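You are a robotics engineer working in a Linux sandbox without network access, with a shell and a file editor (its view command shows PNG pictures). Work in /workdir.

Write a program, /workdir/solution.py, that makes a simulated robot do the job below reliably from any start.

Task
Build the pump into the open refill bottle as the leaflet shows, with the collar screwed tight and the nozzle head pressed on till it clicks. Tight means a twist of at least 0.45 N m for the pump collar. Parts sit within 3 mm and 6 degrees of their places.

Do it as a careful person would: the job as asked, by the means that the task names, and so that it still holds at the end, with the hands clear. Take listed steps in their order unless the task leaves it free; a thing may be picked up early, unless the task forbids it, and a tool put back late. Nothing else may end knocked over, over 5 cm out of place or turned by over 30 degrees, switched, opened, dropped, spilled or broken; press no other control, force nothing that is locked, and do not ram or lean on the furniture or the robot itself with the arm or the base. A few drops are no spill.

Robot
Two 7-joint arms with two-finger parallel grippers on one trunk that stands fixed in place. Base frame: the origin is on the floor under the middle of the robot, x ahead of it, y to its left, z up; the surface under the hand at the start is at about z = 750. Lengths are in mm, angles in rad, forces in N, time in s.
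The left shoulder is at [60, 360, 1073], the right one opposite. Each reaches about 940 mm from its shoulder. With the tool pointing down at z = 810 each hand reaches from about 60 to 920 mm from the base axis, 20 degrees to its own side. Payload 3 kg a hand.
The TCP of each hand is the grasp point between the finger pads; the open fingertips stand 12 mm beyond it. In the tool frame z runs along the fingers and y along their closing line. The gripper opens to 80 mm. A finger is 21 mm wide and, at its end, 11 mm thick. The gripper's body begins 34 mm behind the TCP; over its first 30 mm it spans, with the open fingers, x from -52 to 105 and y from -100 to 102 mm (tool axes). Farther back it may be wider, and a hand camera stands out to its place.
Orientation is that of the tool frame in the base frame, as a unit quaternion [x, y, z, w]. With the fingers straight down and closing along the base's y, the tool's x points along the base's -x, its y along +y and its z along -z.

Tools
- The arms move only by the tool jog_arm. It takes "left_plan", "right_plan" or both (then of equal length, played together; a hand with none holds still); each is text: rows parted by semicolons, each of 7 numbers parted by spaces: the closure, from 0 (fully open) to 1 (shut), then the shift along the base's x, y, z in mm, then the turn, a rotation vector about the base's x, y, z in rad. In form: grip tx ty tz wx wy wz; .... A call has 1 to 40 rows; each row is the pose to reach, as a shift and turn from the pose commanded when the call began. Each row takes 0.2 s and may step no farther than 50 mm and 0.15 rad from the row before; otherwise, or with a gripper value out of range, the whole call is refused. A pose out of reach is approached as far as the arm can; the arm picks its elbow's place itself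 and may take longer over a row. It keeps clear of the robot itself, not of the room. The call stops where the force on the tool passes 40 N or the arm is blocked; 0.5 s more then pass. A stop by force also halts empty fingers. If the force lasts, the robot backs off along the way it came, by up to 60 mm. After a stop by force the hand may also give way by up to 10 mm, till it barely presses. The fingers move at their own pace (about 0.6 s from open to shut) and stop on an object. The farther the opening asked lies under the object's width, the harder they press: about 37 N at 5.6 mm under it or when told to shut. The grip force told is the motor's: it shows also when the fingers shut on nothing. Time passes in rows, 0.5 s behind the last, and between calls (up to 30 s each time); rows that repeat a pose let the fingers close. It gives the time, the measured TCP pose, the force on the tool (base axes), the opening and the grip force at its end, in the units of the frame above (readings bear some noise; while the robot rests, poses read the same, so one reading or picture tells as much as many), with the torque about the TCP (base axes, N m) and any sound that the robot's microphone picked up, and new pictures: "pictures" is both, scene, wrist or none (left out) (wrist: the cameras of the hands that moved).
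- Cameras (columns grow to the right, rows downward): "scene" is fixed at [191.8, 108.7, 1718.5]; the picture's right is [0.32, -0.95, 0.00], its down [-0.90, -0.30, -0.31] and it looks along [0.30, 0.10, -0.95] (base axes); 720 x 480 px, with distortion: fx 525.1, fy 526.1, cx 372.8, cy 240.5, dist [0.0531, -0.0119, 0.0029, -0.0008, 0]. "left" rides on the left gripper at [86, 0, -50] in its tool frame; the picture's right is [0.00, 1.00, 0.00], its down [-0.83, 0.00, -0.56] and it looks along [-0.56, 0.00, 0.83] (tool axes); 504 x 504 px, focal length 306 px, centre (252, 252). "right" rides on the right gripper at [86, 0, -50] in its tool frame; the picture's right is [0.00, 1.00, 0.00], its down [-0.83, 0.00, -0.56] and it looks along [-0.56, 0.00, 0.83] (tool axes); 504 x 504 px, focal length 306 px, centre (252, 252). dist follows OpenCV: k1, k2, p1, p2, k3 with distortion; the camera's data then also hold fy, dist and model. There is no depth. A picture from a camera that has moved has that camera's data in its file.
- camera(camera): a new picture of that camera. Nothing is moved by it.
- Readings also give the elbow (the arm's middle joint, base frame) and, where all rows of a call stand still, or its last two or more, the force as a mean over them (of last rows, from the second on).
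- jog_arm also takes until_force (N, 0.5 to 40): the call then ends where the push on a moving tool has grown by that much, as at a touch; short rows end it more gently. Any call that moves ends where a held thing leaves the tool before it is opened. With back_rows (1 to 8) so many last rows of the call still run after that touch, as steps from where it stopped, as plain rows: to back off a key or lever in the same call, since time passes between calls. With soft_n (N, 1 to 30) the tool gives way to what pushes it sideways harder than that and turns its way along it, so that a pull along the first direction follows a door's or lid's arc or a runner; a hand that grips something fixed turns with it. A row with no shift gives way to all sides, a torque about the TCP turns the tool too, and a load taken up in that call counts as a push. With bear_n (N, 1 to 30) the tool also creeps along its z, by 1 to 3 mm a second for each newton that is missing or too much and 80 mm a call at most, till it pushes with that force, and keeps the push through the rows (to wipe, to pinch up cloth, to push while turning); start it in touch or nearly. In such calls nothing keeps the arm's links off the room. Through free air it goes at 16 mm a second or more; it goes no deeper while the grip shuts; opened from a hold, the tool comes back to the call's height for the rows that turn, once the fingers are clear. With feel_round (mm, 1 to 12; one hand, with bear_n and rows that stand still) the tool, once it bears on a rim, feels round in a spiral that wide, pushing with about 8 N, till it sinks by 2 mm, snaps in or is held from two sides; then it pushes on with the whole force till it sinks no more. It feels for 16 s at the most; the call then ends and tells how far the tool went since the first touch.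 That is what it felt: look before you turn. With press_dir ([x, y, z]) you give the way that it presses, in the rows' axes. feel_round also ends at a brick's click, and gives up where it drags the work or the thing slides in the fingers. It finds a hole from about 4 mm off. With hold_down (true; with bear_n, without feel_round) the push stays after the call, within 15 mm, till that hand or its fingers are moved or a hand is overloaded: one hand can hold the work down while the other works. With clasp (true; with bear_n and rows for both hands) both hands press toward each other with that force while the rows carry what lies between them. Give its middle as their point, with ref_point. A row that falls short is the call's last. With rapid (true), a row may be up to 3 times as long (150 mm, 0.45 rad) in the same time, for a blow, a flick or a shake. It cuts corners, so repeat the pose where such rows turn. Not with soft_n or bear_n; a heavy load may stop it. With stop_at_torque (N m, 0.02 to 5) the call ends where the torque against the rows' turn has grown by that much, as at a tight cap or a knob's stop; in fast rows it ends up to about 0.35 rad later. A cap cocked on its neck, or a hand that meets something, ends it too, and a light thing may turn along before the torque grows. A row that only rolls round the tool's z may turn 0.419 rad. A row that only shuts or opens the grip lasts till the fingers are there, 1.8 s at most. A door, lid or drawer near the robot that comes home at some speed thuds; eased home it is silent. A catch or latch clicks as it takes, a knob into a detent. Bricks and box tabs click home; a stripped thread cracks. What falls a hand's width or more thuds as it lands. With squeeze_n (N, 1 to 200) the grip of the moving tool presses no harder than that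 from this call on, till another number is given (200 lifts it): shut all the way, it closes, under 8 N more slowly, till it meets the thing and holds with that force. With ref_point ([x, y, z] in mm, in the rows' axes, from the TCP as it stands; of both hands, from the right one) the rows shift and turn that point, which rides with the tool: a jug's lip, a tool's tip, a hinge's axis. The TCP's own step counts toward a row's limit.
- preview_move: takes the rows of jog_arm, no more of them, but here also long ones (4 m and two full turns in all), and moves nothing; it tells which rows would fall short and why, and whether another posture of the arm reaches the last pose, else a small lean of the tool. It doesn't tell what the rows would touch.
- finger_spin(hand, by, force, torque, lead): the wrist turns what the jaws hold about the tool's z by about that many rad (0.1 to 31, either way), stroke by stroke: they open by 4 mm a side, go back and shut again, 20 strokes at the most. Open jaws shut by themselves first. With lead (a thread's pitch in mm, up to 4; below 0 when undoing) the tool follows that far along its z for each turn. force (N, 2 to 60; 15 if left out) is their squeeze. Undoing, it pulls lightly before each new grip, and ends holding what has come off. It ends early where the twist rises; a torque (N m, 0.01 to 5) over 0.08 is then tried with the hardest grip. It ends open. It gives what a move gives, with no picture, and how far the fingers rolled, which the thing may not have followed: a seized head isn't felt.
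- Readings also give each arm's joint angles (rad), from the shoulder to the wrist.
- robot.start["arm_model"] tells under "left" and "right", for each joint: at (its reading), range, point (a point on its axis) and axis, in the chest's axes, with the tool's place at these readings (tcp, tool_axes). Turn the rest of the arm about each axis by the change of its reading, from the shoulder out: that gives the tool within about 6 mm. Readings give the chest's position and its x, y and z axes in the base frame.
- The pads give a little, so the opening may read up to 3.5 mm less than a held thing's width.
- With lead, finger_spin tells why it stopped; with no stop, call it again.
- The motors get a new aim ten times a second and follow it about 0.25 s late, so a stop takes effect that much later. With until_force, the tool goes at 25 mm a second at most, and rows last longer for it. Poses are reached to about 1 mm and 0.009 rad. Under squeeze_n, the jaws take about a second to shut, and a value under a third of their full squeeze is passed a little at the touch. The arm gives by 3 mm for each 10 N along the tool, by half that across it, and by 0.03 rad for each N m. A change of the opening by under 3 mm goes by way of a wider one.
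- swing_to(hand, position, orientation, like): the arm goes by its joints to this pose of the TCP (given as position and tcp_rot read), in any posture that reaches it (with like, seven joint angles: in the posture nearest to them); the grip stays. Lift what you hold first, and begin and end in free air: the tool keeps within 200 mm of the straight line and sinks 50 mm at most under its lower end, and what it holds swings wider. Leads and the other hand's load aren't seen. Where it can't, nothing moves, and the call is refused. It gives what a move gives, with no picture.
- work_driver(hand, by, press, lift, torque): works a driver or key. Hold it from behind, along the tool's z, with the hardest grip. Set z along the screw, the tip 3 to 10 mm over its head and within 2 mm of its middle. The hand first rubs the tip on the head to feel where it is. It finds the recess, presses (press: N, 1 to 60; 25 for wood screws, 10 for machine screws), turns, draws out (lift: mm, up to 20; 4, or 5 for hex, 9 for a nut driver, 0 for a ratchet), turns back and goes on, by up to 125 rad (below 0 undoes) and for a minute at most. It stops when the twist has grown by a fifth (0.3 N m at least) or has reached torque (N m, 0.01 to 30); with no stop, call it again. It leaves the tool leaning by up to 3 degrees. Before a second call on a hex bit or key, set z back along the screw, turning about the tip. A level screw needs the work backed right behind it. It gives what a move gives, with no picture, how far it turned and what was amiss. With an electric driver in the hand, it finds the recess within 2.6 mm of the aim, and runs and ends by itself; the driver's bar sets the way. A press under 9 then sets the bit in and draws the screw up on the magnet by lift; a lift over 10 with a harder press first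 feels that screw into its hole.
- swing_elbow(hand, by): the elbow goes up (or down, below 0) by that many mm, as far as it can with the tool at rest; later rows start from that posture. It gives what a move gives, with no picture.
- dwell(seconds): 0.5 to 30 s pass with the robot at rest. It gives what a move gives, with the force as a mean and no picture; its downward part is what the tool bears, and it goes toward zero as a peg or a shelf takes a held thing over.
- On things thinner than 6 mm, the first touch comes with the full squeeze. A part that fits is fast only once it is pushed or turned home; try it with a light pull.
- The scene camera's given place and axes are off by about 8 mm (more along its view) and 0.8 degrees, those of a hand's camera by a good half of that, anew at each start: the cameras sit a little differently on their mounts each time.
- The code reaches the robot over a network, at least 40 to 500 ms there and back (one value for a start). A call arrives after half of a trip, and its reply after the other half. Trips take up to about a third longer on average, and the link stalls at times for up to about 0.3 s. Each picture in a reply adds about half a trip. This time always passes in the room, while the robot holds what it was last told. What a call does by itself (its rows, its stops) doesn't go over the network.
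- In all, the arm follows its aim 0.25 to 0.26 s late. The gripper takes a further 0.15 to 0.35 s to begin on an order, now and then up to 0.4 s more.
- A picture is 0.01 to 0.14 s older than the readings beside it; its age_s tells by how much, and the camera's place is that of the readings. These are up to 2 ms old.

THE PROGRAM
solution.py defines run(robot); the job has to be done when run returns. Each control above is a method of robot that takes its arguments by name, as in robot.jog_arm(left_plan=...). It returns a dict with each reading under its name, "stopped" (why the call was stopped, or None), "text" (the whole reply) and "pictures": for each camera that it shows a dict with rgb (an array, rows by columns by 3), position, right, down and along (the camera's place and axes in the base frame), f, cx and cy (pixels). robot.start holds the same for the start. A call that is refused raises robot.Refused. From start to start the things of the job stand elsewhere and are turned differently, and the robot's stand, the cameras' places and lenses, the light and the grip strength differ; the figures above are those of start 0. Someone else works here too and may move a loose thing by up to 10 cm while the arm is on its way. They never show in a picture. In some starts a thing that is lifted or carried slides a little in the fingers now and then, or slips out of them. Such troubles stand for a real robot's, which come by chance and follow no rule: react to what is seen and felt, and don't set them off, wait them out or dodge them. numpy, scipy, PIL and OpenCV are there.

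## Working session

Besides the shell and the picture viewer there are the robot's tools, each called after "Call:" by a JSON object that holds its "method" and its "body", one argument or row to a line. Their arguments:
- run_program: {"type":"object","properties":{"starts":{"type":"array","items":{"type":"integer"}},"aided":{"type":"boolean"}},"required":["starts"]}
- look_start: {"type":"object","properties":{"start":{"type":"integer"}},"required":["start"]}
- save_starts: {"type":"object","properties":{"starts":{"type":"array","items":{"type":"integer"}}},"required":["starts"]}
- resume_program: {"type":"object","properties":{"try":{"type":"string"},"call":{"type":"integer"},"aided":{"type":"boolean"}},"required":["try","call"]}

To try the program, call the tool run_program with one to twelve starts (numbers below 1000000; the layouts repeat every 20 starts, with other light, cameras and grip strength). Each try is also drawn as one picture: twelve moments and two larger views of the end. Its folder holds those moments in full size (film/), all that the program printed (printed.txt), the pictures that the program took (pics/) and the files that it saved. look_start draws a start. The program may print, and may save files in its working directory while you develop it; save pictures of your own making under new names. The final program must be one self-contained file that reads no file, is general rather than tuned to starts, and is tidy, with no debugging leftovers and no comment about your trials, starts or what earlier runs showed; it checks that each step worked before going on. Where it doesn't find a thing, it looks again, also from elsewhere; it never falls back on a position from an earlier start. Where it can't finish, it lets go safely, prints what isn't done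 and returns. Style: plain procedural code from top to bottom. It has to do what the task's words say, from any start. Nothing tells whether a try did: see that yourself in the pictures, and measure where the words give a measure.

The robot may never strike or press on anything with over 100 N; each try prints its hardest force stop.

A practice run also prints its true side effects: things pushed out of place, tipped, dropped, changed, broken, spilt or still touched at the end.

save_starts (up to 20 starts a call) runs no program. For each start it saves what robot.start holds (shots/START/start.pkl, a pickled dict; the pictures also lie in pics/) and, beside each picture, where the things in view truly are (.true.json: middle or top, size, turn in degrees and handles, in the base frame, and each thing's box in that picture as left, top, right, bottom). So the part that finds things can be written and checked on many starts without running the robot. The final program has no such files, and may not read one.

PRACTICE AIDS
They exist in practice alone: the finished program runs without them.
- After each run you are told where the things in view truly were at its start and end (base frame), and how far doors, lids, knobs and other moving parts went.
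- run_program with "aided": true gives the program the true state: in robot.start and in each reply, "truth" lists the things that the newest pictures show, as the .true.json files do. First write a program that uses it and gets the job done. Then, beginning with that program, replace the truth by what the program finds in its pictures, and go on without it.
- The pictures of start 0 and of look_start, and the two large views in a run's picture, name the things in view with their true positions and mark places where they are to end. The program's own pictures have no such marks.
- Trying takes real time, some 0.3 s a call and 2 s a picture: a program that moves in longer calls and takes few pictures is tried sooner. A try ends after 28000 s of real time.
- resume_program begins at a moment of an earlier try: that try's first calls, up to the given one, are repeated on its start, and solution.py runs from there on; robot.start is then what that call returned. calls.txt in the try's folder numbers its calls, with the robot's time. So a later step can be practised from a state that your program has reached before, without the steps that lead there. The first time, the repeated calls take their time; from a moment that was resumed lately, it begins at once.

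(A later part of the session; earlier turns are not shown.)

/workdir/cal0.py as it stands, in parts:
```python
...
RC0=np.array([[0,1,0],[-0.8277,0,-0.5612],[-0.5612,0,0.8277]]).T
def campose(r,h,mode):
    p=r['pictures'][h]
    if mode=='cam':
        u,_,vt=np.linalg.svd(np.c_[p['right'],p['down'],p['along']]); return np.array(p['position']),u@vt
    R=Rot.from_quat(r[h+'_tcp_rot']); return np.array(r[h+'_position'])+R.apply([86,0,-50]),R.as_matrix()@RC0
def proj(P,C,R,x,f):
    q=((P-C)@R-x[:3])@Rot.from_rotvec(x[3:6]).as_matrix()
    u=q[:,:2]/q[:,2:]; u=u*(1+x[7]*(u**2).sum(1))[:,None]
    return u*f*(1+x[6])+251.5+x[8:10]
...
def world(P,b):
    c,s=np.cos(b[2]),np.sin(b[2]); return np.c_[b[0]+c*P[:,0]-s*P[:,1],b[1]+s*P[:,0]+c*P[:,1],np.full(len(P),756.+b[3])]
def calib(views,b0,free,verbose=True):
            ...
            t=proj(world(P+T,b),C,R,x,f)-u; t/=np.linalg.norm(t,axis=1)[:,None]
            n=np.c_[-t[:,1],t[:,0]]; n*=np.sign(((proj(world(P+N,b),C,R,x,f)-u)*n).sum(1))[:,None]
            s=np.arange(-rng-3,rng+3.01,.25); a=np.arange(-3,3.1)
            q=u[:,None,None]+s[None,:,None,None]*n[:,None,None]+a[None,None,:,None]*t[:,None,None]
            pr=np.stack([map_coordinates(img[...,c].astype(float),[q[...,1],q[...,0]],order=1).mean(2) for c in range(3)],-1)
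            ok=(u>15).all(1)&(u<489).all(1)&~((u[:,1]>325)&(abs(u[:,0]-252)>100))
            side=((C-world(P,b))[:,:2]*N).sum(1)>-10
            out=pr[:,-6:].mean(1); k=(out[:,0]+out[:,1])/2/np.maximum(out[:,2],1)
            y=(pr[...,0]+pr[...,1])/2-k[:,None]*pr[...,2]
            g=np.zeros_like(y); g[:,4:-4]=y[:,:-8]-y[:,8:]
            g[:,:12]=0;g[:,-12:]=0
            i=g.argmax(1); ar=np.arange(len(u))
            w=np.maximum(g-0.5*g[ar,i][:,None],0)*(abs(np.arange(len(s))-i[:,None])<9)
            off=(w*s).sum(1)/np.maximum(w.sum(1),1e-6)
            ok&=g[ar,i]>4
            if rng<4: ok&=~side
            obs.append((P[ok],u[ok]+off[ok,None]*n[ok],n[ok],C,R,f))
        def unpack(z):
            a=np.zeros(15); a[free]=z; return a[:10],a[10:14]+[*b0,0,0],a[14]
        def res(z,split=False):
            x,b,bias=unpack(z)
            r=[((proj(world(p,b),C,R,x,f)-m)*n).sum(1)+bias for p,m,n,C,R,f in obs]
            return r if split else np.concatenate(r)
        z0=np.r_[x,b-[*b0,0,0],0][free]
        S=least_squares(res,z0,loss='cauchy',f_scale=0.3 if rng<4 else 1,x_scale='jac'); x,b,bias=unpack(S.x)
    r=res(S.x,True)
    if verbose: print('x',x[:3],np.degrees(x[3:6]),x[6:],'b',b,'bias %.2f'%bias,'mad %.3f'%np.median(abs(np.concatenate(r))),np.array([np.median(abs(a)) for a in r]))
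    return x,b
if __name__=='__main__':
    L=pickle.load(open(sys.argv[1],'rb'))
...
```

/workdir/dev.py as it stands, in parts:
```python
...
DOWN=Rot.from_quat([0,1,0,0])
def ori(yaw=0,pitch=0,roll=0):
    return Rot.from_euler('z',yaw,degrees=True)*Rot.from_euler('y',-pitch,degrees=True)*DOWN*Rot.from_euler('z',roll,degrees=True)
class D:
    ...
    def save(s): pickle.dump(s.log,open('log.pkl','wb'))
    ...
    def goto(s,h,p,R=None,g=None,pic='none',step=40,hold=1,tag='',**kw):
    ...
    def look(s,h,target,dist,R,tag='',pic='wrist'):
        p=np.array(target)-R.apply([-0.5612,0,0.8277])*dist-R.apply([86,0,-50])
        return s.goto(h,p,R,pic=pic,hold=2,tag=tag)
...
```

```bash
cd /workdir; cat > cal1.py <<'E'
from cal0 import *
import cal0
L=pickle.load(open(sys.argv[1],'rb'))
for h in ('right','left'):
  for mode in ('cam','tcp'):
    V=[(r['pictures'][h]['rgb'],*campose(r,h,mode),r['pictures'][h]['f']) for t,r in L if t=='cal' and h in r['pictures']]
    print(h,mode)
    for free in ([0,1,2,3,4,5,10,11,12],[0,1,2,3,4,5,6,10,11,12],[0,1,2,3,4,5,6,7,10,11,12],[0,1,2,3,4,5,6,7,8,9,10,11,12]):
        calib(V,(483,29),free)
    if mode=='cam':
        for v in V: calib([v],(483,29),[0,1,2,3,4,5])
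E
python3 cal1.py runs/004_start10/log.pkl | cut -c1-170
```

```text
right cam
x [-4.304 -0.209 -3.426] [ 0.18  -0.139  0.442] [0. 0. 0. 0.] b [483.76   30.183  -0.001   0.   ] bias 0.00 mad 0.266 [0.212 0.276 0.33  0.32  0.159 0.261 0.272 0.285 0.2
x [-4.38  -0.523 -4.387] [ 0.134 -0.124  0.441] [0.003 0.    0.    0.   ] b [483.732  30.226  -0.001   0.   ] bias 0.00 mad 0.257 [0.206 0.302 0.303 0.319 0.157 0.278 0.2
x [-4.793 -0.154 -6.678] [ 0.184 -0.077  0.427] [0.005 0.014 0.    0.   ] b [483.746  30.139  -0.001   0.   ] bias 0.00 mad 0.249 [0.179 0.255 0.356 0.292 0.16  0.255 0.2
x [-3.795  0.025 -6.697] [0.294 0.217 0.414] [ 0.005  0.016  2.611 -0.684] b [483.897  30.224  -0.002   0.   ] bias 0.00 mad 0.230 [0.174 0.243 0.247 0.306 0.183 0.26  0.
x [-10.291   3.935  -1.92 ] [0.637 0.426 0.315] [0. 0. 0. 0.] b [483.  29.   0.   0.] bias 0.00 mad 0.140 [0.14]
x [-2.459 -4.703 -3.937] [-0.316 -0.473  0.2  ] [0. 0. 0. 0.] b [483.  29.   0.   0.] bias 0.00 mad 0.196 [0.196]
x [-3.872  0.644 -3.175] [ 0.219 -0.268  0.285] [0. 0. 0. 0.] b [483.  29.   0.   0.] bias 0.00 mad 0.154 [0.154]
x [-5.481  0.471 -1.844] [ 0.249 -0.087  0.165] [0. 0. 0. 0.] b [483.  29.   0.   0.] bias 0.00 mad 0.103 [0.103]
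x [-1.169 -1.541 -4.249] [ 0.189 -0.424  0.245] [0. 0. 0. 0.] b [483.  29.   0.   0.] bias 0.00 mad 0.147 [0.147]
x [-1.442  0.049 -3.309] [ 0.375 -0.431  0.197] [0. 0. 0. 0.] b [483.  29.   0.   0.] bias 0.00 mad 0.169 [0.169]
x [ 0.022 -3.679 -3.937] [-0.126 -0.786  0.254] [0. 0. 0. 0.] b [483.  29.   0.   0.] bias 0.00 mad 0.211 [0.211]
x [-5.316 -8.784 -3.559] [-0.866 -0.174  0.372] [0. 0. 0. 0.] b [483.  29.   0.   0.] bias 0.00 mad 0.151 [0.151]
x [-8.781  1.18  -3.57 ] [0.361 0.198 0.453] [0. 0. 0. 0.] b [483.  29.   0.   0.] bias 0.00 mad 0.133 [0.133]
x [-20.587   3.133  -7.096] [0.562 1.336 0.696] [0. 0. 0. 0.] b [483.  29.   0.   0.] bias 0.00 mad 0.134 [0.134]
right tcp
x [-4.318 -0.589 -3.428] [ 0.083 -0.089  0.048] [0. 0. 0. 0.] b [484.166  29.717   0.006   0.   ] bias 0.00 mad 0.252 [0.242 0.243 0.194 0.362 0.228 0.262 0.226 0.399 0.2
x [-4.361 -1.71  -9.768] [-0.083 -0.086  0.061] [0.016 0.    0.    0.   ] b [484.191  29.674   0.005   0.   ] bias 0.00 mad 0.235 [0.196 0.22  0.187 0.313 0.199 0.249 0.2
x [ -5.021  -0.228 -10.665] [ 0.093 -0.024  0.02 ] [0.014 0.022 0.    0.   ] b [484.333  29.387   0.006   0.   ] bias 0.00 mad 0.247 [0.194 0.223 0.199 0.344 0.227 0.306 
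x [ -4.146   0.383 -10.053] [0.014 0.133 0.03 ] [0.013 0.021 1.623 0.854] b [484.411  29.517   0.005   0.   ] bias 0.00 mad 0.243 [0.196 0.226 0.186 0.301 0.212 0.283 0.1
left cam
x [ 5.319  1.58  10.03 ] [ 0.491 -0.071 -0.098] [0. 0. 0. 0.] b [483.582  29.026  -0.002   0.   ] bias 0.00 mad 0.290 [0.155 0.711 0.401 0.144 0.108 0.528 0.499 0.453 0.2
x [5.397 1.274 8.033] [ 0.418 -0.086 -0.105] [0.006 0.    0.    0.   ] b [483.69   28.897  -0.002   0.   ] bias 0.00 mad 0.288 [0.195 0.941 0.425 0.124 0.108 0.374 0.449 
x [3.672 1.104 2.194] [ 0.421  0.165 -0.117] [0.012 0.031 0.    0.   ] b [483.892  29.455  -0.002   0.   ] bias 0.00 mad 0.274 [0.172 0.359 0.429 0.2   0.216 0.94  0.184 
x [4.606 0.369 2.385] [ 0.886 -0.022 -0.269] [ 0.011  0.035 -0.593 -3.433] b [484.084  29.233   0.001   0.   ] bias 0.00 mad 0.255 [0.148 0.359 0.29  0.08  0.255 0.364 0.
x [180.829  43.904 408.013] [-20.272 -10.995   4.443] [0. 0. 0. 0.] b [483.  29.   0.   0.] bias 0.00 mad 0.128 [0.128]
x [11.162 -4.722 10.281] [-0.104 -0.784 -0.481] [0. 0. 0. 0.] b [483.  29.   0.   0.] bias 0.00 mad 0.087 [0.087]
x [29.475  8.712 24.467] [ 0.326 -1.99  -3.017] [0. 0. 0. 0.] b [483.  29.   0.   0.] bias 0.00 mad 0.369 [0.369]
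x [ 926.796 2345.236 1101.378] [132.888 -61.246 -42.929] [0. 0. 0. 0.] b [483.  29.   0.   0.] bias 0.00 mad 0.120 [0.12]
x [116.867 163.9   510.34 ] [ 26.626 -76.758   2.658] [0. 0. 0. 0.] b [483.  29.   0.   0.] bias 0.00 mad 0.002 [0.002]
x [ 3.965  7.553 10.54 ] [ 1.239 -0.057 -0.881] [0. 0. 0. 0.] b [483.  29.   0.   0.] bias 0.00 mad 0.169 [0.169]
x [ 4.193  5.247 10.034] [ 1.073 -0.057 -0.221] [0. 0. 0. 0.] b [483.  29.   0.   0.] bias 0.00 mad 0.271 [0.271]
x [  3.692 -17.048   9.908] [-1.921 -0.033 -0.226] [0. 0. 0. 0.] b [483.  29.   0.   0.] bias 0.00 mad 0.248 [0.248]
x [137.539 114.771 363.248] [ -9.307 -32.304   3.233] [0. 0. 0. 0.] b [483.  29.   0.   0.] bias 0.00 mad 0.120 [0.12]
x [260.286   1.979 432.898] [ -3.157 -50.365 -17.484] [0. 0. 0. 0.] b [483.  29.   0.   0.] bias 0.00 mad nan [nan]
left tcp
x [4.473 0.251 9.101] [ 0.268  0.099 -0.375] [0. 0. 0. 0.] b [484.169  29.138   0.004   0.   ] bias 0.00 mad 0.338 [0.259 0.508 0.302 0.137 0.187 0.337 0.415 0.447 0.24  
x [ 5.396 -0.261  6.028] [ 0.191 -0.011 -0.395] [0.008 0.    0.    0.   ] b [484.182  28.991   0.004   0.   ] bias 0.00 mad 0.319 [0.303 0.437 0.314 0.095 0.172 0.346 0.4
x [3.799 1.054 3.826] [ 0.352  0.191 -0.347] [0.007 0.026 0.    0.   ] b [484.183  29.356   0.002   0.   ] bias 0.00 mad 0.270 [0.269 0.34  0.304 0.11  0.253 0.508 0.318 
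x [3.599 0.697 5.582] [ 0.602  0.046 -0.416] [ 0.003  0.029 -1.037 -1.719] b [484.195  29.14    0.004   0.   ] bias 0.00 mad 0.286 [0.218 0.317 0.289 0.094 0.272 0.376 0.
numpy/_core/fromnumeric.py:3860: RuntimeWarning: Mean of empty slice.
  return _methods._mean(a, axis=axis, dtype=dtype,
numpy/_core/_methods.py:144: RuntimeWarning: invalid value encountered in scalar divide
  ret = ret.dtype.type(ret / rcount)
```

```bash
cd /workdir; python3 - <<'E'
import pickle,numpy as np
from PIL import Image
L=pickle.load(open('runs/004_start10/log.pkl','rb'))
def im(i,h='left'): return Image.fromarray(L[i][1]['pictures'][h]['rgb'][::-1,::-1])
W=Image.new('RGB',(1512,1008))
for k,i in enumerate([19,22,26]): W.paste(im(i),(k*504,0))
for k,(i,box) in enumerate([(19,(340,270,440,370)),(26,(70,170,170,270)),(22,(140,370,240,470))]):
    W.paste(im(i).crop(box).resize((500,500),Image.NEAREST),(k*504,504))
W.save('pics/m.png')
a=L[26][1]['pictures']['left']['rgb'][::-1,::-1].astype(float)
print(a[215:222,82:98].mean(0).round().T)
a=L[9][1]['pictures']['right']['rgb'][::-1,::-1].astype(float)
print(a[215:222,82:98].mean(0).round().T)
E
```

```text
[[165. 164. 163. 162. 162. 160. 159. 156. 153. 153. 158. 171. 181. 183.
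  183. 182.]
 [154. 154. 153. 152. 151. 149. 148. 145. 141. 140. 145. 158. 167. 169.
  168. 168.]
 [142. 142. 141. 139. 139. 138. 136. 134. 130. 128. 130. 140. 148. 148.
  148. 147.]]
[[164. 164. 163. 161. 159. 154. 153. 155. 185. 183. 182. 182. 183. 183.
  183. 183.]
 [158. 158. 157. 155. 153. 148. 147. 148. 177. 175. 173. 173. 175. 175.
  175. 175.]
 [150. 150. 149. 146. 144. 139. 137. 136. 161. 157. 155. 156. 156. 156.
  156. 156.]]
```

View /workdir/pics/m.png

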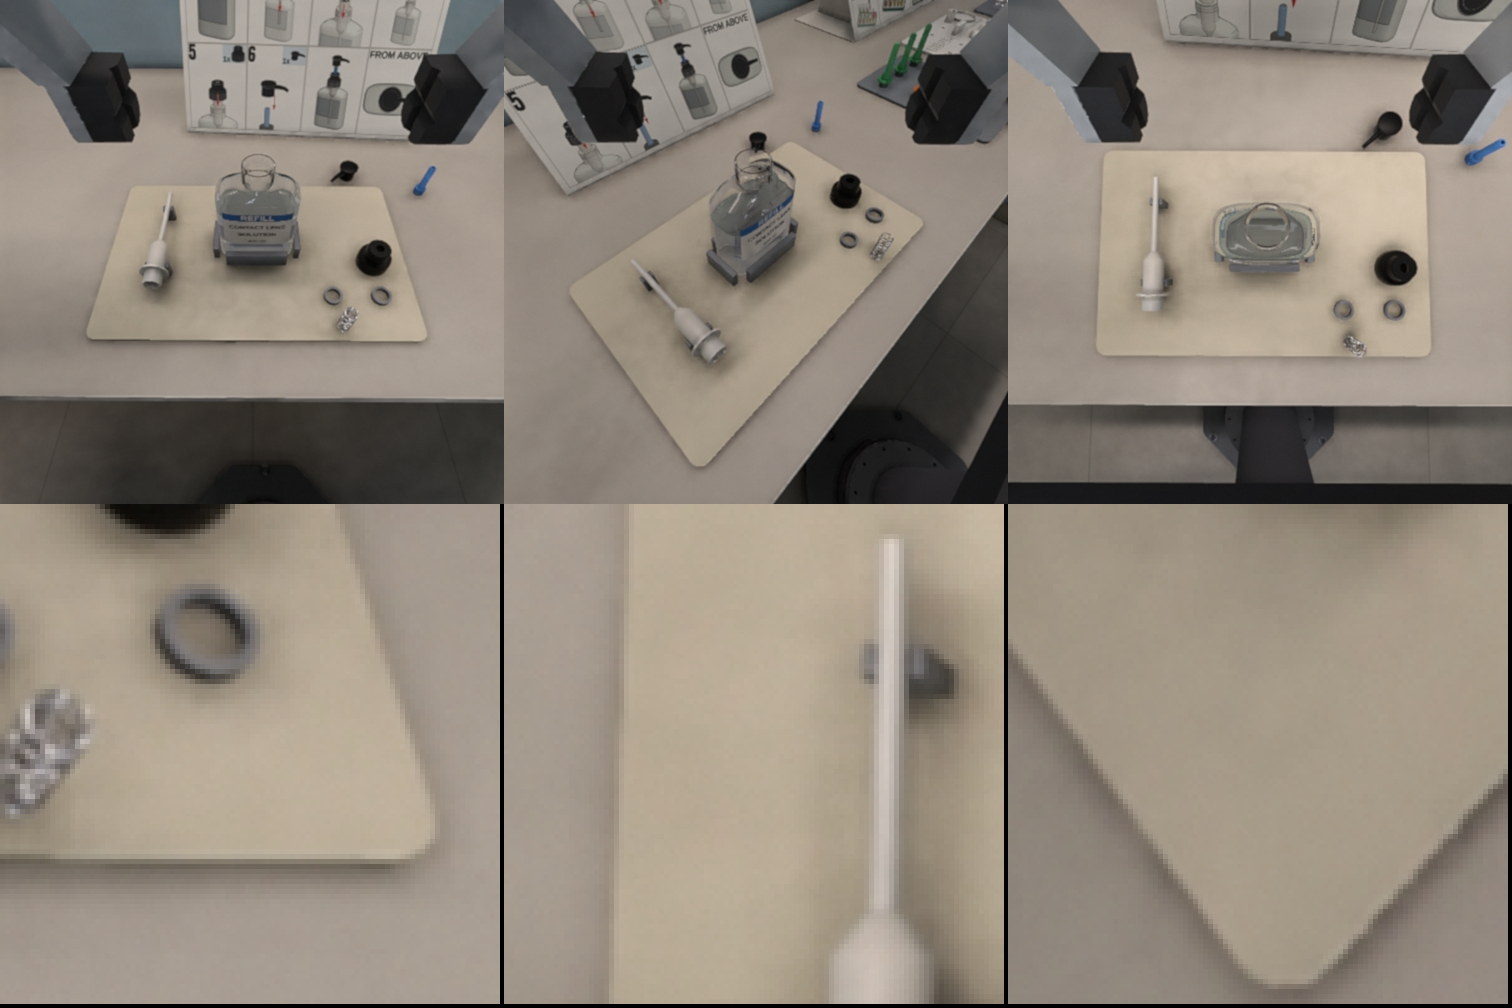

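```bash
cd /workdir; python3 - <<'E'
s=open('cal0.py').read()
s=s.replace("y=(pr[...,0]+pr[...,1])/2-k[:,None]*pr[...,2]","y=pr.mean(2)")
s=s.replace("ok&=g[ar,i]>4","ok&=(g[ar,i]>6)&(g[ar,i]<80)")
s=s.replace("if rng<4: ok&=~side","if rng<4 and NOSIDE: ok&=~side")
s=s.replace("    return x,b\n","    calib.obs=obs\n    return x,b\n").replace("def campose","NOSIDE=True\ndef campose")
open('cal0.py','w').write(s)
E
cat > cal1.py <<'E'
from cal0 import *
import cal0
L=pickle.load(open(sys.argv[1],'rb'))
for h in ('right','left'):
  for mode in ('cam','tcp'):
    V=[(r['pictures'][h]['rgb'],*campose(r,h,mode),r['pictures'][h]['f']) for t,r in L if t=='cal' and h in r['pictures']]
    print(h,mode)
    for free in ([0,1,2,3,4,5,10,11,12],[0,1,2,3,4,5,10,11,12,14],[0,1,2,3,4,5,6,7,8,9,10,11,12]):
        x,b=calib(V,(483,29),free)
    if mode=='cam':
        obs=calib.obs
        for lens in ([],[6],[6,7],[6,7,8,9]):
            def res(z):
                out=[]
                for k,(p,m,n,C,R,f) in enumerate(obs):
                    xx=np.zeros(10); xx[:6]=x[:6]+z[6*k:6*k+6]; xx[lens]=z[61:]
                    out.append(((proj(world(p,b),C,R,xx,f)-m)*n).sum(1)+z[60]); out.append(z[6*k:6*k+6]*[.02,.02,.02,10,10,10])
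                return np.concatenate(out)
            S=least_squares(res,np.zeros(61+len(lens)),loss='cauchy',f_scale=.3,x_scale='jac')
            print('  perview',lens,S.x[60:],S.cost,np.median(abs(S.fun)))
E
python3 cal1.py runs/004_start10/log.pkl | cut -c1-200
```

```text
right cam
x [-1.87   0.647 -4.35 ] [ 0.315 -0.4    0.295] [0. 0. 0. 0.] b [482.096  30.149  -0.001   0.   ] bias 0.00 mad 0.165 [0.141 0.158 0.201 0.205 0.143 0.164 0.186 0.151 0.109 0.199]
x [-1.676  0.835 -3.746] [ 0.354 -0.421  0.284] [0. 0. 0. 0.] b [482.055  30.137  -0.001   0.   ] bias -0.20 mad 0.155 [0.135 0.163 0.176 0.158 0.186 0.165 0.178 0.121 0.142 0.13 ]
x [-1.475  0.418 -1.068] [ 0.555 -0.345  0.297] [-0.007 -0.002  0.643 -1.479] b [482.096  30.17   -0.001   0.   ] bias 0.00 mad 0.137 [0.12  0.148 0.124 0.128 0.16  0.149 0.267 0.111 0.061 0.136]
  perview [] [0.028] 6.237500261497184 0.040372839466843044
  perview [6] [ 0.042 -0.011] 6.122894496621028 0.03629417527644092
  perview [6, 7] [ 0.081 -0.011  0.001] 6.111182881078394 0.03693691259336093
  perview [6, 7, 8, 9] [ 0.076 -0.009  0.001 -0.056  0.209] 6.1087482260236525 0.036731738965004895
right tcp
x [-2.642  0.892 -4.254] [ 0.283 -0.277 -0.1  ] [0. 0. 0. 0.] b [482.705  29.503   0.007   0.   ] bias 0.00 mad 0.148 [0.092 0.176 0.115 0.083 0.237 0.179 0.076 0.193 0.128 0.157]
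x [-2.636  0.942 -4.105] [ 0.293 -0.278 -0.1  ] [0. 0. 0. 0.] b [482.695  29.499   0.007   0.   ] bias -0.05 mad 0.146 [0.097 0.163 0.111 0.09  0.239 0.165 0.08  0.182 0.117 0.135]
x [-2.634  1.256 -4.179] [ 0.245 -0.367 -0.09 ] [-0.001  0.002 -0.554  0.546] b [482.654  29.484   0.007   0.   ] bias 0.00 mad 0.135 [0.09  0.199 0.083 0.087 0.212 0.139 0.07  0.217 0.125 0.15 ]
left cam
x [5.495 1.066 8.395] [ 0.468 -0.022 -0.256] [0. 0. 0. 0.] b [482.381  29.499  -0.001   0.   ] bias 0.00 mad 0.104 [0.113 0.076 0.273 0.054 0.07  0.14  0.165 0.091 0.049 0.136]
x [5.447 1.116 8.58 ] [ 0.479 -0.017 -0.262] [0. 0. 0. 0.] b [482.368  29.496  -0.001   0.   ] bias -0.07 mad 0.109 [0.108 0.086 0.263 0.065 0.078 0.119 0.165 0.096 0.057 0.132]
x [5.551 0.795 9.878] [ 0.592  0.017 -0.269] [-0.003 -0.003  0.245 -0.914] b [482.407  29.561  -0.      0.   ] bias 0.00 mad 0.109 [0.095 0.088 0.229 0.036 0.055 0.125 0.147 0.096 0.063 0.125]
  perview [] [0.197] 6.251071935194926 0.038222391017093404
  perview [6] [ 0.208 -0.008] 6.1943702958903195 0.037414167306953544
  perview [6, 7] [ 0.223 -0.008  0.   ] 6.192715974428166 0.03795150583227408
  perview [6, 7, 8, 9] [ 0.22  -0.007  0.     0.015  0.138] 6.191737506730702 0.0368428129923033
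left tcp
x [5.048 1.261 7.932] [ 0.401  0.068 -0.428] [0. 0. 0. 0.] b [482.814  29.436   0.003   0.   ] bias 0.00 mad 0.132 [0.166 0.141 0.065 0.132 0.135 0.081 0.101 0.15  0.198 0.191]
x [5.073 1.148 7.561] [ 0.377  0.064 -0.424] [0. 0. 0. 0.] b [482.826  29.424   0.003   0.   ] bias 0.14 mad 0.129 [0.19  0.125 0.063 0.156 0.14  0.083 0.096 0.152 0.183 0.19 ]
x [5.119 1.468 7.514] [ 0.322  0.113 -0.423] [ 0.001 -0.     0.363  0.632] b [482.772  29.424   0.003   0.   ] bias 0.00 mad 0.121 [0.201 0.132 0.07  0.162 0.1   0.086 0.096 0.171 0.179 0.197]
```

```bash
cd /workdir; cat > solution.py <<'E'
import sys; sys.path.insert(0,'/workdir')
from dev import *
def run(robot):
    d=D(robot)
    try:
        d.goto('left',[400,420,1100],DOWN)
        d.look('right',[601,-231,776],130,ori(0,10),tag='piston')
        d.look('right',[601,-231,776],140,ori(0,30),tag='piston')
        d.goto('right',[560,-200,980],ori(45,0))
        d.goto('right',[600,-200,980],ori(90,0))
        d.look('right',[628,-111,761],130,ori(90,0),tag='head')
        d.look('right',[628,-111,761],150,ori(90,-25),tag='head')
        d.goto('right',[463,-190,950],ori(90,0))
        d.look('right',[463,-125,774],140,ori(90,0),tag='collar')
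        d.look('right',[463,-125,774],150,ori(90,30),tag='collar')
        d.goto('right',[375,-190,950],ori(90,0))
        d.look('right',[375,-73,776],130,ori(90,0),tag='spring')
        d.look('right',[375,-73,776],150,ori(90,30),tag='spring')
        d.goto('right',[400,-100,1000],ori(0,0))
        d.look('right',[493,29,885],150,ori(0,30),tag='neck')
        d.look('right',[493,29,885],150,ori(0,0),tag='neck')
        d.look('right',[493,29,885],150,ori(0,-33),tag='neck')
        d.look('right',[470,154,782],240,ori(0,-33),tag='barrel')
        d.look('right',[430,154,782],170,ori(0,0),tag='barrel')
        d.look('right',[430,154,782],170,ori(0,25),tag='barrel')
        d.goto('right',[400,-100,1000],ori(0,0))
    finally: d.save()
E
cat > rect.py <<'E'
from cal0 import *
XC={'right':np.r_[-2.2,0.8,-4.2,np.radians([.31,-.36,.25]),0,0,0,0],'left':np.r_[5.4,1.1,8.3,np.radians([.46,0,-.3]),0,0,0,0]}
def rect(r,h,O,U,V,ur,vr,sc=8,X=XC):
    C,R=campose(r,h,'cam'); p=r['pictures'][h]
    u,v=np.meshgrid(np.arange(ur[0]*sc,ur[1]*sc)/sc,np.arange(vr[1]*sc,vr[0]*sc,-1)/sc)
    P=np.array(O)+u.reshape(-1,1)*np.array(U)+v.reshape(-1,1)*np.array(V)
    q=proj(P,C,R,X[h],p['f']).astype(np.float32).reshape(*u.shape,2)
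    im=cv2.remap(((p['rgb']/255.)**.65*255).astype(np.uint8),q[...,0],q[...,1],cv2.INTER_CUBIC)
    for a in range(-(-ur[0]//5)*5,ur[1],5):
        x=(a-ur[0])*sc; im[::4,x]=(255,0,0)
        if a%10==0: cv2.putText(im,str(a),(x+1,10),0,.4,(255,255,0))
    for a in range(-(-vr[0]//5)*5,vr[1],5):
        y=min((vr[1]-a)*sc,im.shape[0]-1); im[y,::4]=(255,0,0)
        if a%10==0: cv2.putText(im,str(a),(0,y-1),0,.4,(255,255,0))
    return im
def side(r,h,O,ur,vr,sc=8,X=XC):
    C,R=campose(r,h,'cam'); d=np.array(O)-C; d[2]=0; d/=np.linalg.norm(d)
    return rect(r,h,O,[d[1],-d[0],0],[0,0,1],ur,vr,sc,X)
def tile(ims,cols,out='pics/m.png'):
    H=max(i.shape[0] for i in ims);W=max(i.shape[1] for i in ims)
    o=np.zeros((H*(-(-len(ims)//cols)),W*cols,3),np.uint8)
    for k,i in enumerate(ims): o[k//cols*H:k//cols*H+i.shape[0],k%cols*W:k%cols*W+i.shape[1]]=i
    cv2.imwrite(out,o[...,::-1])
E
```

```text
(no output)
```

Call:
{"method": "run_program", "body": {
  "starts": [10]
}}

```text
start 10: the program ran to its end; ended at 51 s after 21 calls; force stops 0; side effects: none; picture: runs/005_start10/film.png
truly, at the start (base frame, mm): pump barrel middle [490.0, 154.0, 782.0], turned -90.0 degrees; pump spring middle [375.0, -73.0, 776.0], turned -115.0 degrees; pump piston middle [601.0, -231.0, 776.0], turned 2.0 degrees; pump collar middle [463.0, -125.0, 774.0], turned 150.0 degrees; nozzle head middle [628.0, -111.0, 761.0], turned 131.0 degrees; refill bottle middle [493.0, 29.0, 826.0], turned -90.0 degrees; pump board middle [483.0, 29.0, 766.0], turned -90.0 degrees; bottle brush middle [478.0, -495.0, 812.0], turned -90.0 degrees; washed cap middle [411.0, -435.0, 767.0], turned -90.0 degrees; short peg middle [518.0, -450.0, 780.0], turned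 -90.0 degrees; long peg middle [593.0, -435.0, 795.0], turned -90.0 degrees; washed cap middle [411.0, -495.0, 767.0], turned -90.0 degrees; pump leaflet middle [837.0, -57.0, 883.0], turned -93.0 degrees; long peg middle [593.0, -495.0, 795.0], turned -90.0 degrees; peg board middle [503.0, -495.0, 764.0], turned -90.0 degrees; short peg middle [518.0, -540.0, 780.0], turned -90.0 degrees
truly, at the end (base frame, mm): pump barrel middle [490.0, 154.0, 782.0], turned -90.0 degrees; pump spring middle [375.0, -73.0, 776.0], turned -115.0 degrees; pump piston middle [601.0, -231.0, 776.0], turned 2.0 degrees; pump collar middle [463.0, -125.0, 774.0], turned 150.0 degrees; nozzle head middle [628.0, -111.0, 761.0], turned 131.0 degrees; refill bottle middle [493.0, 29.0, 826.0], turned -90.0 degrees; pump board middle [483.0, 29.0, 766.0], turned -90.0 degrees; lens box middle [408.0, 535.0, 759.0], turned -86.0 degrees; wipes box middle [513.0, 530.0, 758.0], turned -95.0 degrees; washed cap middle [411.0, -435.0, 767.0], turned -90.0 degrees; brown mailer right inner wall middle [446.0, 654.0, 751.0], turned to -0.0 degrees (shut 90.0, open 0.0); short peg middle [518.0, -450.0, 780.0], turned -90.0 degrees; brown mailer right wall top middle [446.0, 685.0, 751.0], turned to -0.0 degrees (shut 90.0, open 0.0); bottle brush middle [478.0, -495.0, 812.0], turned -90.0 degrees; long peg middle [593.0, -435.0, 795.0], turned -90.0 degrees
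truly, parts that move: brown mailer right inner wall turns from 90 (shut) to 0 (open) degrees: -0 at the start, -0 to -0 on the way, -0 at the end; brown mailer right wall top turns from 90 (shut) to 0 (open) degrees: -0 at the start, -0 to -0 on the way, -0 at the end
1  [ 400  420 1100] [400.1, 419.0, 1099.3] F [0.2, 0.1, 0.2] M [0.0, 0.0, -0.01] w 80.1 0.1 
2 piston [ 603.8 -231.   835. ] [603.0, -231.5, 834.6] F [0.8, 0.2, 0.3] M [-0.01, -0.02, -0.01] w 80.0 0.1 
3 piston [ 574.5 -231.   836.8] [575.9, -231.1, 837.2] F [0.1, -0.5, 0.3] M [-0.01, 0.0, 0.01] w 80.0 0.0 
4  [ 560 -200  980] [559.0, -199.6, 980.4] F [0.7, 0.1, -0.2] M [-0.01, 0.02, 0.03] w 80.0 0.2 
5  [ 600 -200  980] [599.9, -199.4, 979.7] F [-0.4, -0.6, 0.5] M [-0.02, -0.03, -0.03] w 80.0 0.1 
6 head [628.  -98.  818.6] [628.9, -99.3, 817.3] F [0.5, -0.1, 0.7] M [0.0, 0.03, 0.01] w 80.0 0.1 
7 head [628.  -78.  827.4] [627.9, -77.3, 828.7] F [0.3, -0.1, 0.6] M [0.0, 0.05, -0.02] w 80.0 0.0 
8  [ 463 -190  950] [462.6, -189.1, 951.6] F [0.0, -0.8, 0.0] M [-0.02, 0.0, 0.01] w 80.0 0.0 
9 collar [ 463.  -117.6  839.9] [462.9, -118.0, 838.2] F [-0.8, -0.3, -0.2] M [0.01, -0.01, -0.01] w 80.0 0.0 
10 collar [ 463.  -160.5  839.1] [462.6, -161.3, 839.0] F [0.3, -0.5, 0.3] M [0.01, 0.0, -0.01] w 80.0 0.0 
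11  [ 375 -190  950] [376.3, -190.2, 949.7] F [-0.1, -0.4, 0.0] M [0.01, 0.03, 0.05] w 80.0 0.1 
12 spring [375.  -60.  833.6] [374.7, -60.4, 831.9] F [0.5, -0.3, -0.5] M [0.0, 0.05, -0.03] w 80.0 0.2 
13 spring [ 375.  -108.5  841.1] [373.9, -107.9, 842.1] F [-0.6, -0.2, 0.5] M [0.05, -0.02, -0.02] w 80.0 0.1 
14  [ 400 -100 1000] [401.4, -100.2, 1001.5] F [0.0, -0.8, -0.6] M [0.01, -0.03, 0.02] w 80.0 0.0 
15 neck [457.5  29.  950.1] [456.3, 29.1, 949.0] F [-0.8, -0.1, 0.1] M [0.0, 0.03, -0.03] w 80.0 0.0 
16 neck [494.8  29.  959.2] [495.6, 28.9, 958.7] F [-0.3, 1.0, 0.0] M [0.0, -0.02, 0.0] w 80.0 0.1 
17 neck [534.9  29.  946.2] [534.5, 29.8, 946.5] F [-0.3, 0.0, 0.8] M [0.05, 0.01, -0.01] w 80.0 0.1 
18 barrel [510.1 154.  933.2] [509.8, 154.8, 932.1] F [-0.4, -0.2, 0.3] M [-0.03, 0.03, -0.01] w 80.0 0.2 
19 barrel [420.6 154.  872.7] [420.7, 153.7, 874.4] F [0.5, 0.1, -0.3] M [0.0, 0.0, -0.03] w 80.0 0.0 
20 barrel [383.1 154.  860.2] [382.9, 152.8, 860.8] F [1.0, -1.2, 0.4] M [0.02, -0.04, -0.02] w 80.0 0.1 
21  [ 400 -100 1000] [397.6, -99.4, 1000.2] F [0.1, -0.5, 0.3] M [-0.01, -0.03, -0.02] w 80.0 0.0
```

```bash
cd /workdir; python3 - <<'E'
from rect import *
L=pickle.load(open('runs/005_start10/log.pkl','rb'))
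g=lambda i:L[i][1]
ims=[side(g(3),'right',[600.6,-230.8,750],(-20,20),(-8,60),7),side(g(10),'right',[462.6,-124.8,756],(-26,26),(-12,50),7),side(g(13),'right',[374.6,-73,756],(-20,20),(-8,50),7),
side(g(15),'right',[492.5,29.4,896],(-26,26),(-40,20),7),
rect(g(17),'right',[492.5,29.4,896],[0,-1,0],[1,0,0],(-26,26),(-26,26),7),
rect(g(7),'right',[628,-111,772],[0,-1,0],[1,0,0],(-26,26),(-26,26),7),
rect(g(9),'right',[462.6,-124.8,791.5],[0,-1,0],[1,0,0],(-26,26),(-26,26),7),
rect(g(2),'right',[600.6,-230.8,802],[0,-1,0],[1,0,0],(-16,16),(-16,16),10)]
tile(ims,4)
tile([rect(g(18),'right',[489.5,154.4,782],[1,0,0],[0,1,0],(-85,85),(-22,22),8),rect(g(20),'right',[489.5,154.4,782],[1,0,0],[0,1,0],(-95,75),(-22,22),8)],1,'pics/z.png')
E
```

```text
(no output)
```

View /workdir/pics/m.png

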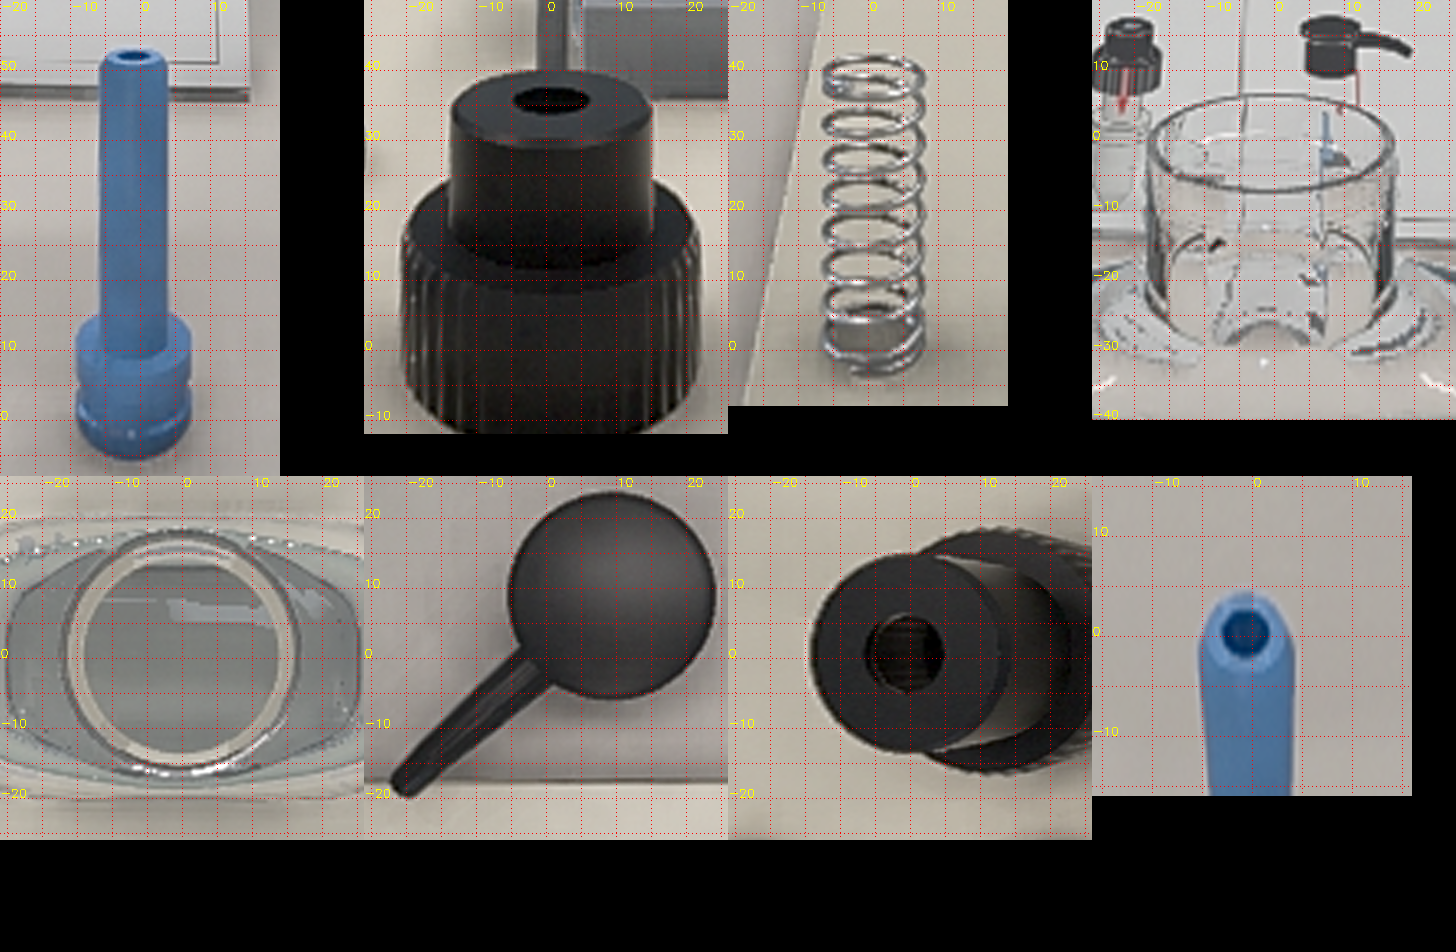

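View /workdir/pics/z.png

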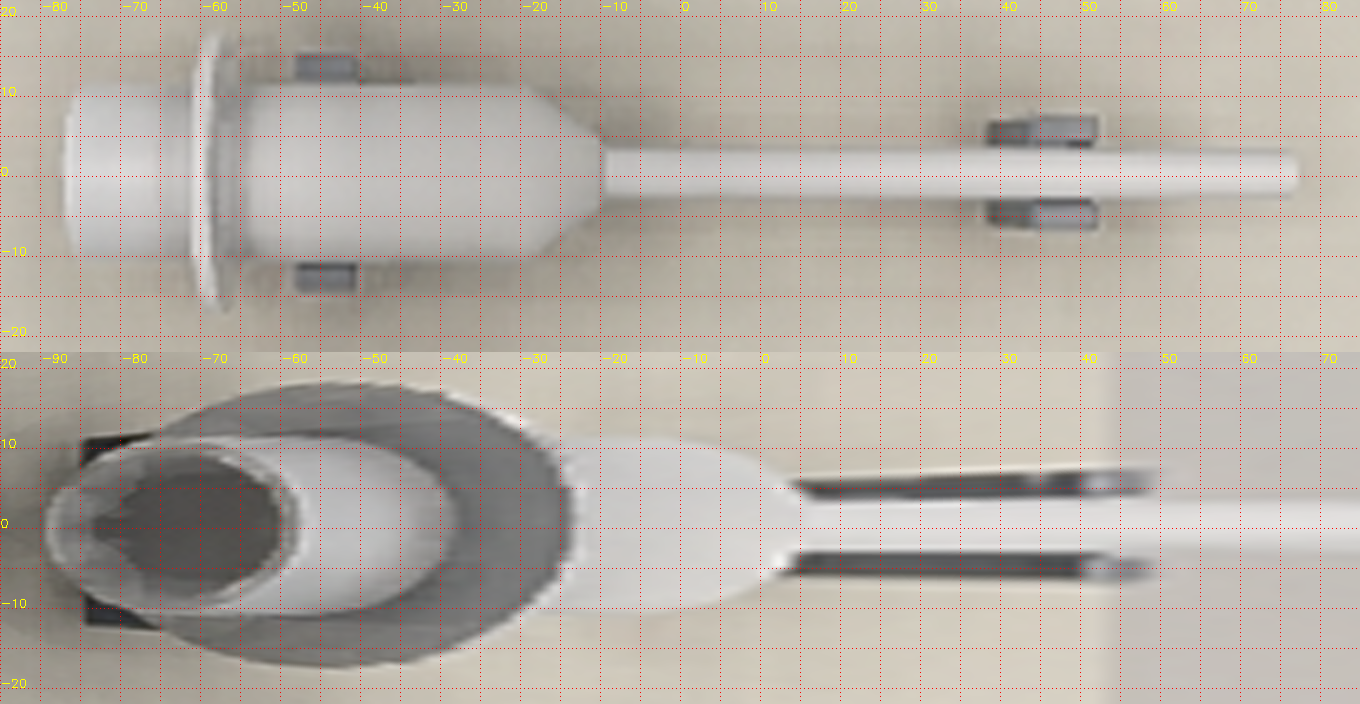

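```bash
cd /workdir; cat > kin.py <<'E'
import numpy as np,pickle
from scipy.spatial.transform import Rotation as Rot
def axrot(a,t):
    K=np.array([[0,-a[2],a[1]],[a[2],0,-a[0]],[-a[1],a[0],0]]); return np.eye(3)+np.sin(t)*K+(1-np.cos(t))*K@K
def fk(m,q):
    R=np.eye(3);t=np.array([0,0,1073.]);P=[];A=[]
    for p,a,d in zip(np.array(m['point']),np.array(m['axis']),np.array(q)-m['at']):
        a=a/np.linalg.norm(a); P.append(R@p+t);A.append(R@a); S=axrot(a,d); t=t+R@(p-S@p); R=R@S
    return R@m['tcp']+t,R@np.array(m['tool_axes']).T,np.array(P),np.array(A)
def ik(m,q,p,R,it=30):
    q=np.array(q,float); lo,hi=np.array(m['range']).T
    for _ in range(it):
        t,T,P,A=fk(m,q); e=np.r_[(p-t)/300,Rot.from_matrix(R@T.T).as_rotvec()]
        if abs(e).max()<1e-3: break
        J=np.r_[np.cross(A,t-P).T/300,A.T]
        dq=J.T@np.linalg.solve(J@J.T+1e-3*np.eye(6),e); q=np.clip(q+dq*min(1,.4/abs(dq).max()),lo,hi)
    return q,abs(e).max()
E
python3 - <<'E'
from kin import *
from dev import ori
np.set_printoptions(precision=2,suppress=True,linewidth=200)
L=pickle.load(open('runs/004_start10/log.pkl','rb')); M=L[0][1]['arm_model']
for t,r in L[2:12]+L[19:24]:
    h=list(r['pictures'])[0]; p,R,P,A=fk(M[h],r[h+'_joint angles']); print(h,p-r[h+'_position'],np.array(r[h+'_joint angles']),P[3]-r[h+'_elbow'])
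m=M['left']
for B in ([443,29],[643,129],[493,-71],[483,129],[643,29]):
  q0,e=ik(m,m['at'],np.array([B[0]-80,B[1]+125,900.]),ori(0).as_matrix())
  q=q0
  for y in range(0,-181,-20): q,e=ik(m,q,np.array([B[0]-80,B[1]+125,782.]),ori(y).as_matrix())
  for a in (15,30,45):
    qa,e=ik(m,q,np.array([B[0]-80,B[1]+125,782.]),ori(-180,-a).as_matrix()); print(B,'grasp',a,qa,e<.002)
  for yaw in (-30,-60,-90,-120):
    q=q0
    for k in np.linspace(0,1,10): q,e=ik(m,q,np.array([*B,1050.]),ori(yaw*k,65*k).as_matrix())
    q2,e2=ik(m,q,np.array([*B,910.]),ori(yaw,65).as_matrix())
    print('   ',yaw,q,e<.002,q2,e2<.002)
E
```

```text
right [-0.33 -0.59 -0.55] [ 0.27 -0.28  0.67  2.33  0.2   1.04  0.81] [-0.76 -1.03 -1.02]
right [-0.2   0.51  0.46] [0.18 0.2  0.57 1.83 0.13 1.4  0.71] [-0.   -0.51 -0.76]
right [-0.35  0.04 -0.39] [ 0.28 -0.36  0.83  2.6  -0.08  0.64  1.16] [-1.53 -0.09  1.64]
right [-0.28  0.51 -0.31] [ 0.46 -0.3   0.27  2.48  0.1   0.96 -0.12] [-1.28 -2.88  1.23]
right [-0.67  0.26  0.05] [ 0.44 -0.13  0.09  2.31  0.02  0.96 -1.05] [-1.86  2.13 -0.1 ]
right [-0.28 -0.59 -0.79] [ 0.56  0.19  0.24  1.86 -0.3   1.37 -0.66] [0.28 1.   0.79]
right [0.11 0.01 0.6 ] [ 0.59  0.37  0.19  1.58 -0.07  1.63  0.  ] [-2.77  1.93  1.23]
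right [ 0.62 -0.36  0.02] [0.53 0.43 0.1  1.52 0.26 1.63 0.59] [-0.24  0.8   0.35]
right [-0.37  0.44 -0.4 ] [0.72 0.08 0.13 2.01 0.19 1.06 1.45] [-3.16 -0.88  2.31]
right [ 0.62 -0.51  0.42] [ 0.9   0.23  0.18  1.89 -0.24  1.07  1.91] [1.38 0.8  1.78]
left [ 0.17 -0.58  0.27] [ 0.38 -0.41  0.48  2.47  0.21  1.04  0.72] [-1.96  0.17 -3.27]
left [-0.17 -0.34  0.02] [0.27 0.06 0.37 1.97 0.19 1.4  0.58] [-1.42 -1.28 -0.23]
left [0.19 0.21 0.36] [ 0.39 -0.52  0.68  2.76  0.03  0.61  1.01] [-1.67  3.1  -2.11]
left [-0.06 -0.24 -0.63] [ 0.53 -0.41  0.1   2.58  0.04  0.96 -0.2 ] [2.29 2.09 1.3 ]
left [-0.33 -0.14  0.15] [ 0.55 -0.21 -0.12  2.4  -0.03  0.95 -1.12] [ 0.37  2.65 -0.84]
[443, 29] grasp 15 [ 0.17  0.29  0.24  2.66 -1.79  0.17 -0.97] True
[443, 29] grasp 30 [ 0.18  0.26  0.37  2.69 -2.21  0.43 -0.45] True
[443, 29] grasp 45 [ 0.23  0.27  0.46  2.78 -2.31  0.78 -0.24] True
    -30 [-0.75 -0.62  1.4   2.82 -0.25 -0.58  0.78] False [-1.16 -0.96  2.01  2.81  0.01 -0.58  0.96] False
    -60 [ 1.2   0.04 -0.83  2.72 -0.86 -0.58  0.35] False [ 0.14  0.47  0.27  2.75 -0.58 -0.58 -0.16] False
    -90 [ 1.92 -0.84 -1.29  2.61  0.82  0.22 -1.87] True [ 2.2  -1.14 -1.69  2.59  0.82 -0.01 -2.25] True
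    -120 [ 1.18  0.06 -0.82  2.26  1.17  1.43 -2.31] True [ 1.13  0.45 -0.78  2.24  1.41  1.53 -2.62] True
[643, 129] grasp 15 [-0.15  0.5   0.21  2.34 -1.16  0.12 -1.97] True
[643, 129] grasp 30 [-0.16  0.52  0.25  2.23 -2.29  0.19 -0.85] True
[643, 129] grasp 45 [-0.37  0.53  0.52  2.36 -2.66  0.55 -0.53] True
    -30 [ 0.26  0.25 -0.01  2.41 -0.4  -0.58  0.21] False [-0.04  0.63  0.35  2.38 -0.19 -0.58 -0.19] False
    -60 [-0.09  0.11  0.37  2.2   1.74  0.67 -2.21] True [-0.09  0.41  0.36  2.16  1.95  0.68 -2.6 ] True
    -90 [-0.1   0.27  0.25  1.98  1.24  1.16 -2.15] True [-0.09  0.53  0.25  1.97  1.3   1.06 -2.39] True
    -120 [-0.13  0.55  0.28  1.56  0.87  1.62 -2.17] True [-0.1   0.75  0.26  1.58  0.83  1.47 -2.34] True
[493, -71] grasp 15 [ 0.14  0.45  0.46  2.43 -1.38  0.33 -1.27] True
[493, -71] grasp 30 [ 0.33  0.42  0.35  2.44 -1.86  0.46 -0.73] True
[493, -71] grasp 45 [ 0.39  0.42  0.4   2.49 -2.09  0.75 -0.44] True
    -30 [ 0.06  0.06  0.71  2.22 -2.38  0.35  2.08] False [-0.46  0.91  1.25  2.34 -2.67  0.97  2.08] True
    -60 [ 0.81  0.25 -0.26  2.39 -0.73 -0.58  0.42] False [ 0.17  0.66  0.48  2.41 -0.37 -0.58 -0.24] False
    -90 [ 0.14  0.09  0.51  2.23  1.61  0.78 -2.19] True [ 0.15  0.42  0.5   2.18  1.77  0.72 -2.56] True
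    -120 [ 0.15  0.29  0.39  1.97  1.13  1.24 -2.16] True [ 0.18  0.55  0.38  1.96  1.14  1.09 -2.37] True
[483, 129] grasp 15 [-0.05  0.3   0.14  2.62 -2.09  0.07 -0.98] True
[483, 129] grasp 30 [-0.32  0.28  0.52  2.69 -2.55  0.38 -0.47] True
[483, 129] grasp 45 [-0.39  0.29  0.66  2.82 -2.7   0.76 -0.28] True
    -30 [-0.33 -0.14  0.75  2.91 -0.18 -0.58  0.17] False [-0.38  0.54  0.85  2.95  0.05 -0.58 -0.43] False
    -60 [ 1.7  -0.9  -1.38  2.86 -0.04 -0.31 -0.99] True [ 2.05 -1.13 -1.93  2.8  -0.21 -0.57 -1.25] True
    -90 [ 1.57 -0.69 -1.27  2.58  0.83  0.59 -1.97] True [ 1.98 -0.8  -1.76  2.55  0.94  0.43 -2.36] True
    -120 [ 1.17  0.18 -1.08  2.18  1.09  1.67 -2.42] True [ 1.04  0.59 -0.96  2.17  1.31  1.76 -2.72] True
[643, 29] grasp 15 [-0.08  0.56  0.36  2.24 -1.17  0.26 -1.81] True
[643, 29] grasp 30 [ 0.21  0.54  0.09  2.18 -1.99  0.2  -0.92] True
[643, 29] grasp 45 [ 0.08  0.53  0.3   2.26 -2.41  0.54 -0.52] True
    -30 [-0.66  0.56  1.2   2.01 -2.54  0.31  2.08] True [-0.59  0.93  1.11  2.05 -2.85  0.56  2.08] True
    -60 [-0.78  0.9   1.43  2.23  0.29 -0.22 -1.26] True [-0.67  1.25  1.24  2.2   0.13 -0.37 -1.44] True
    -90 [-0.45  0.46  0.88  1.93  1.09  0.82 -2.02] True [-0.37  0.75  0.81  1.91  1.09  0.67 -2.25] True
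    -120 [-0.26  0.69  0.69  1.52  0.71  1.38 -2.  ] True [-0.21  0.89  0.62  1.53  0.66  1.25 -2.15] True
```

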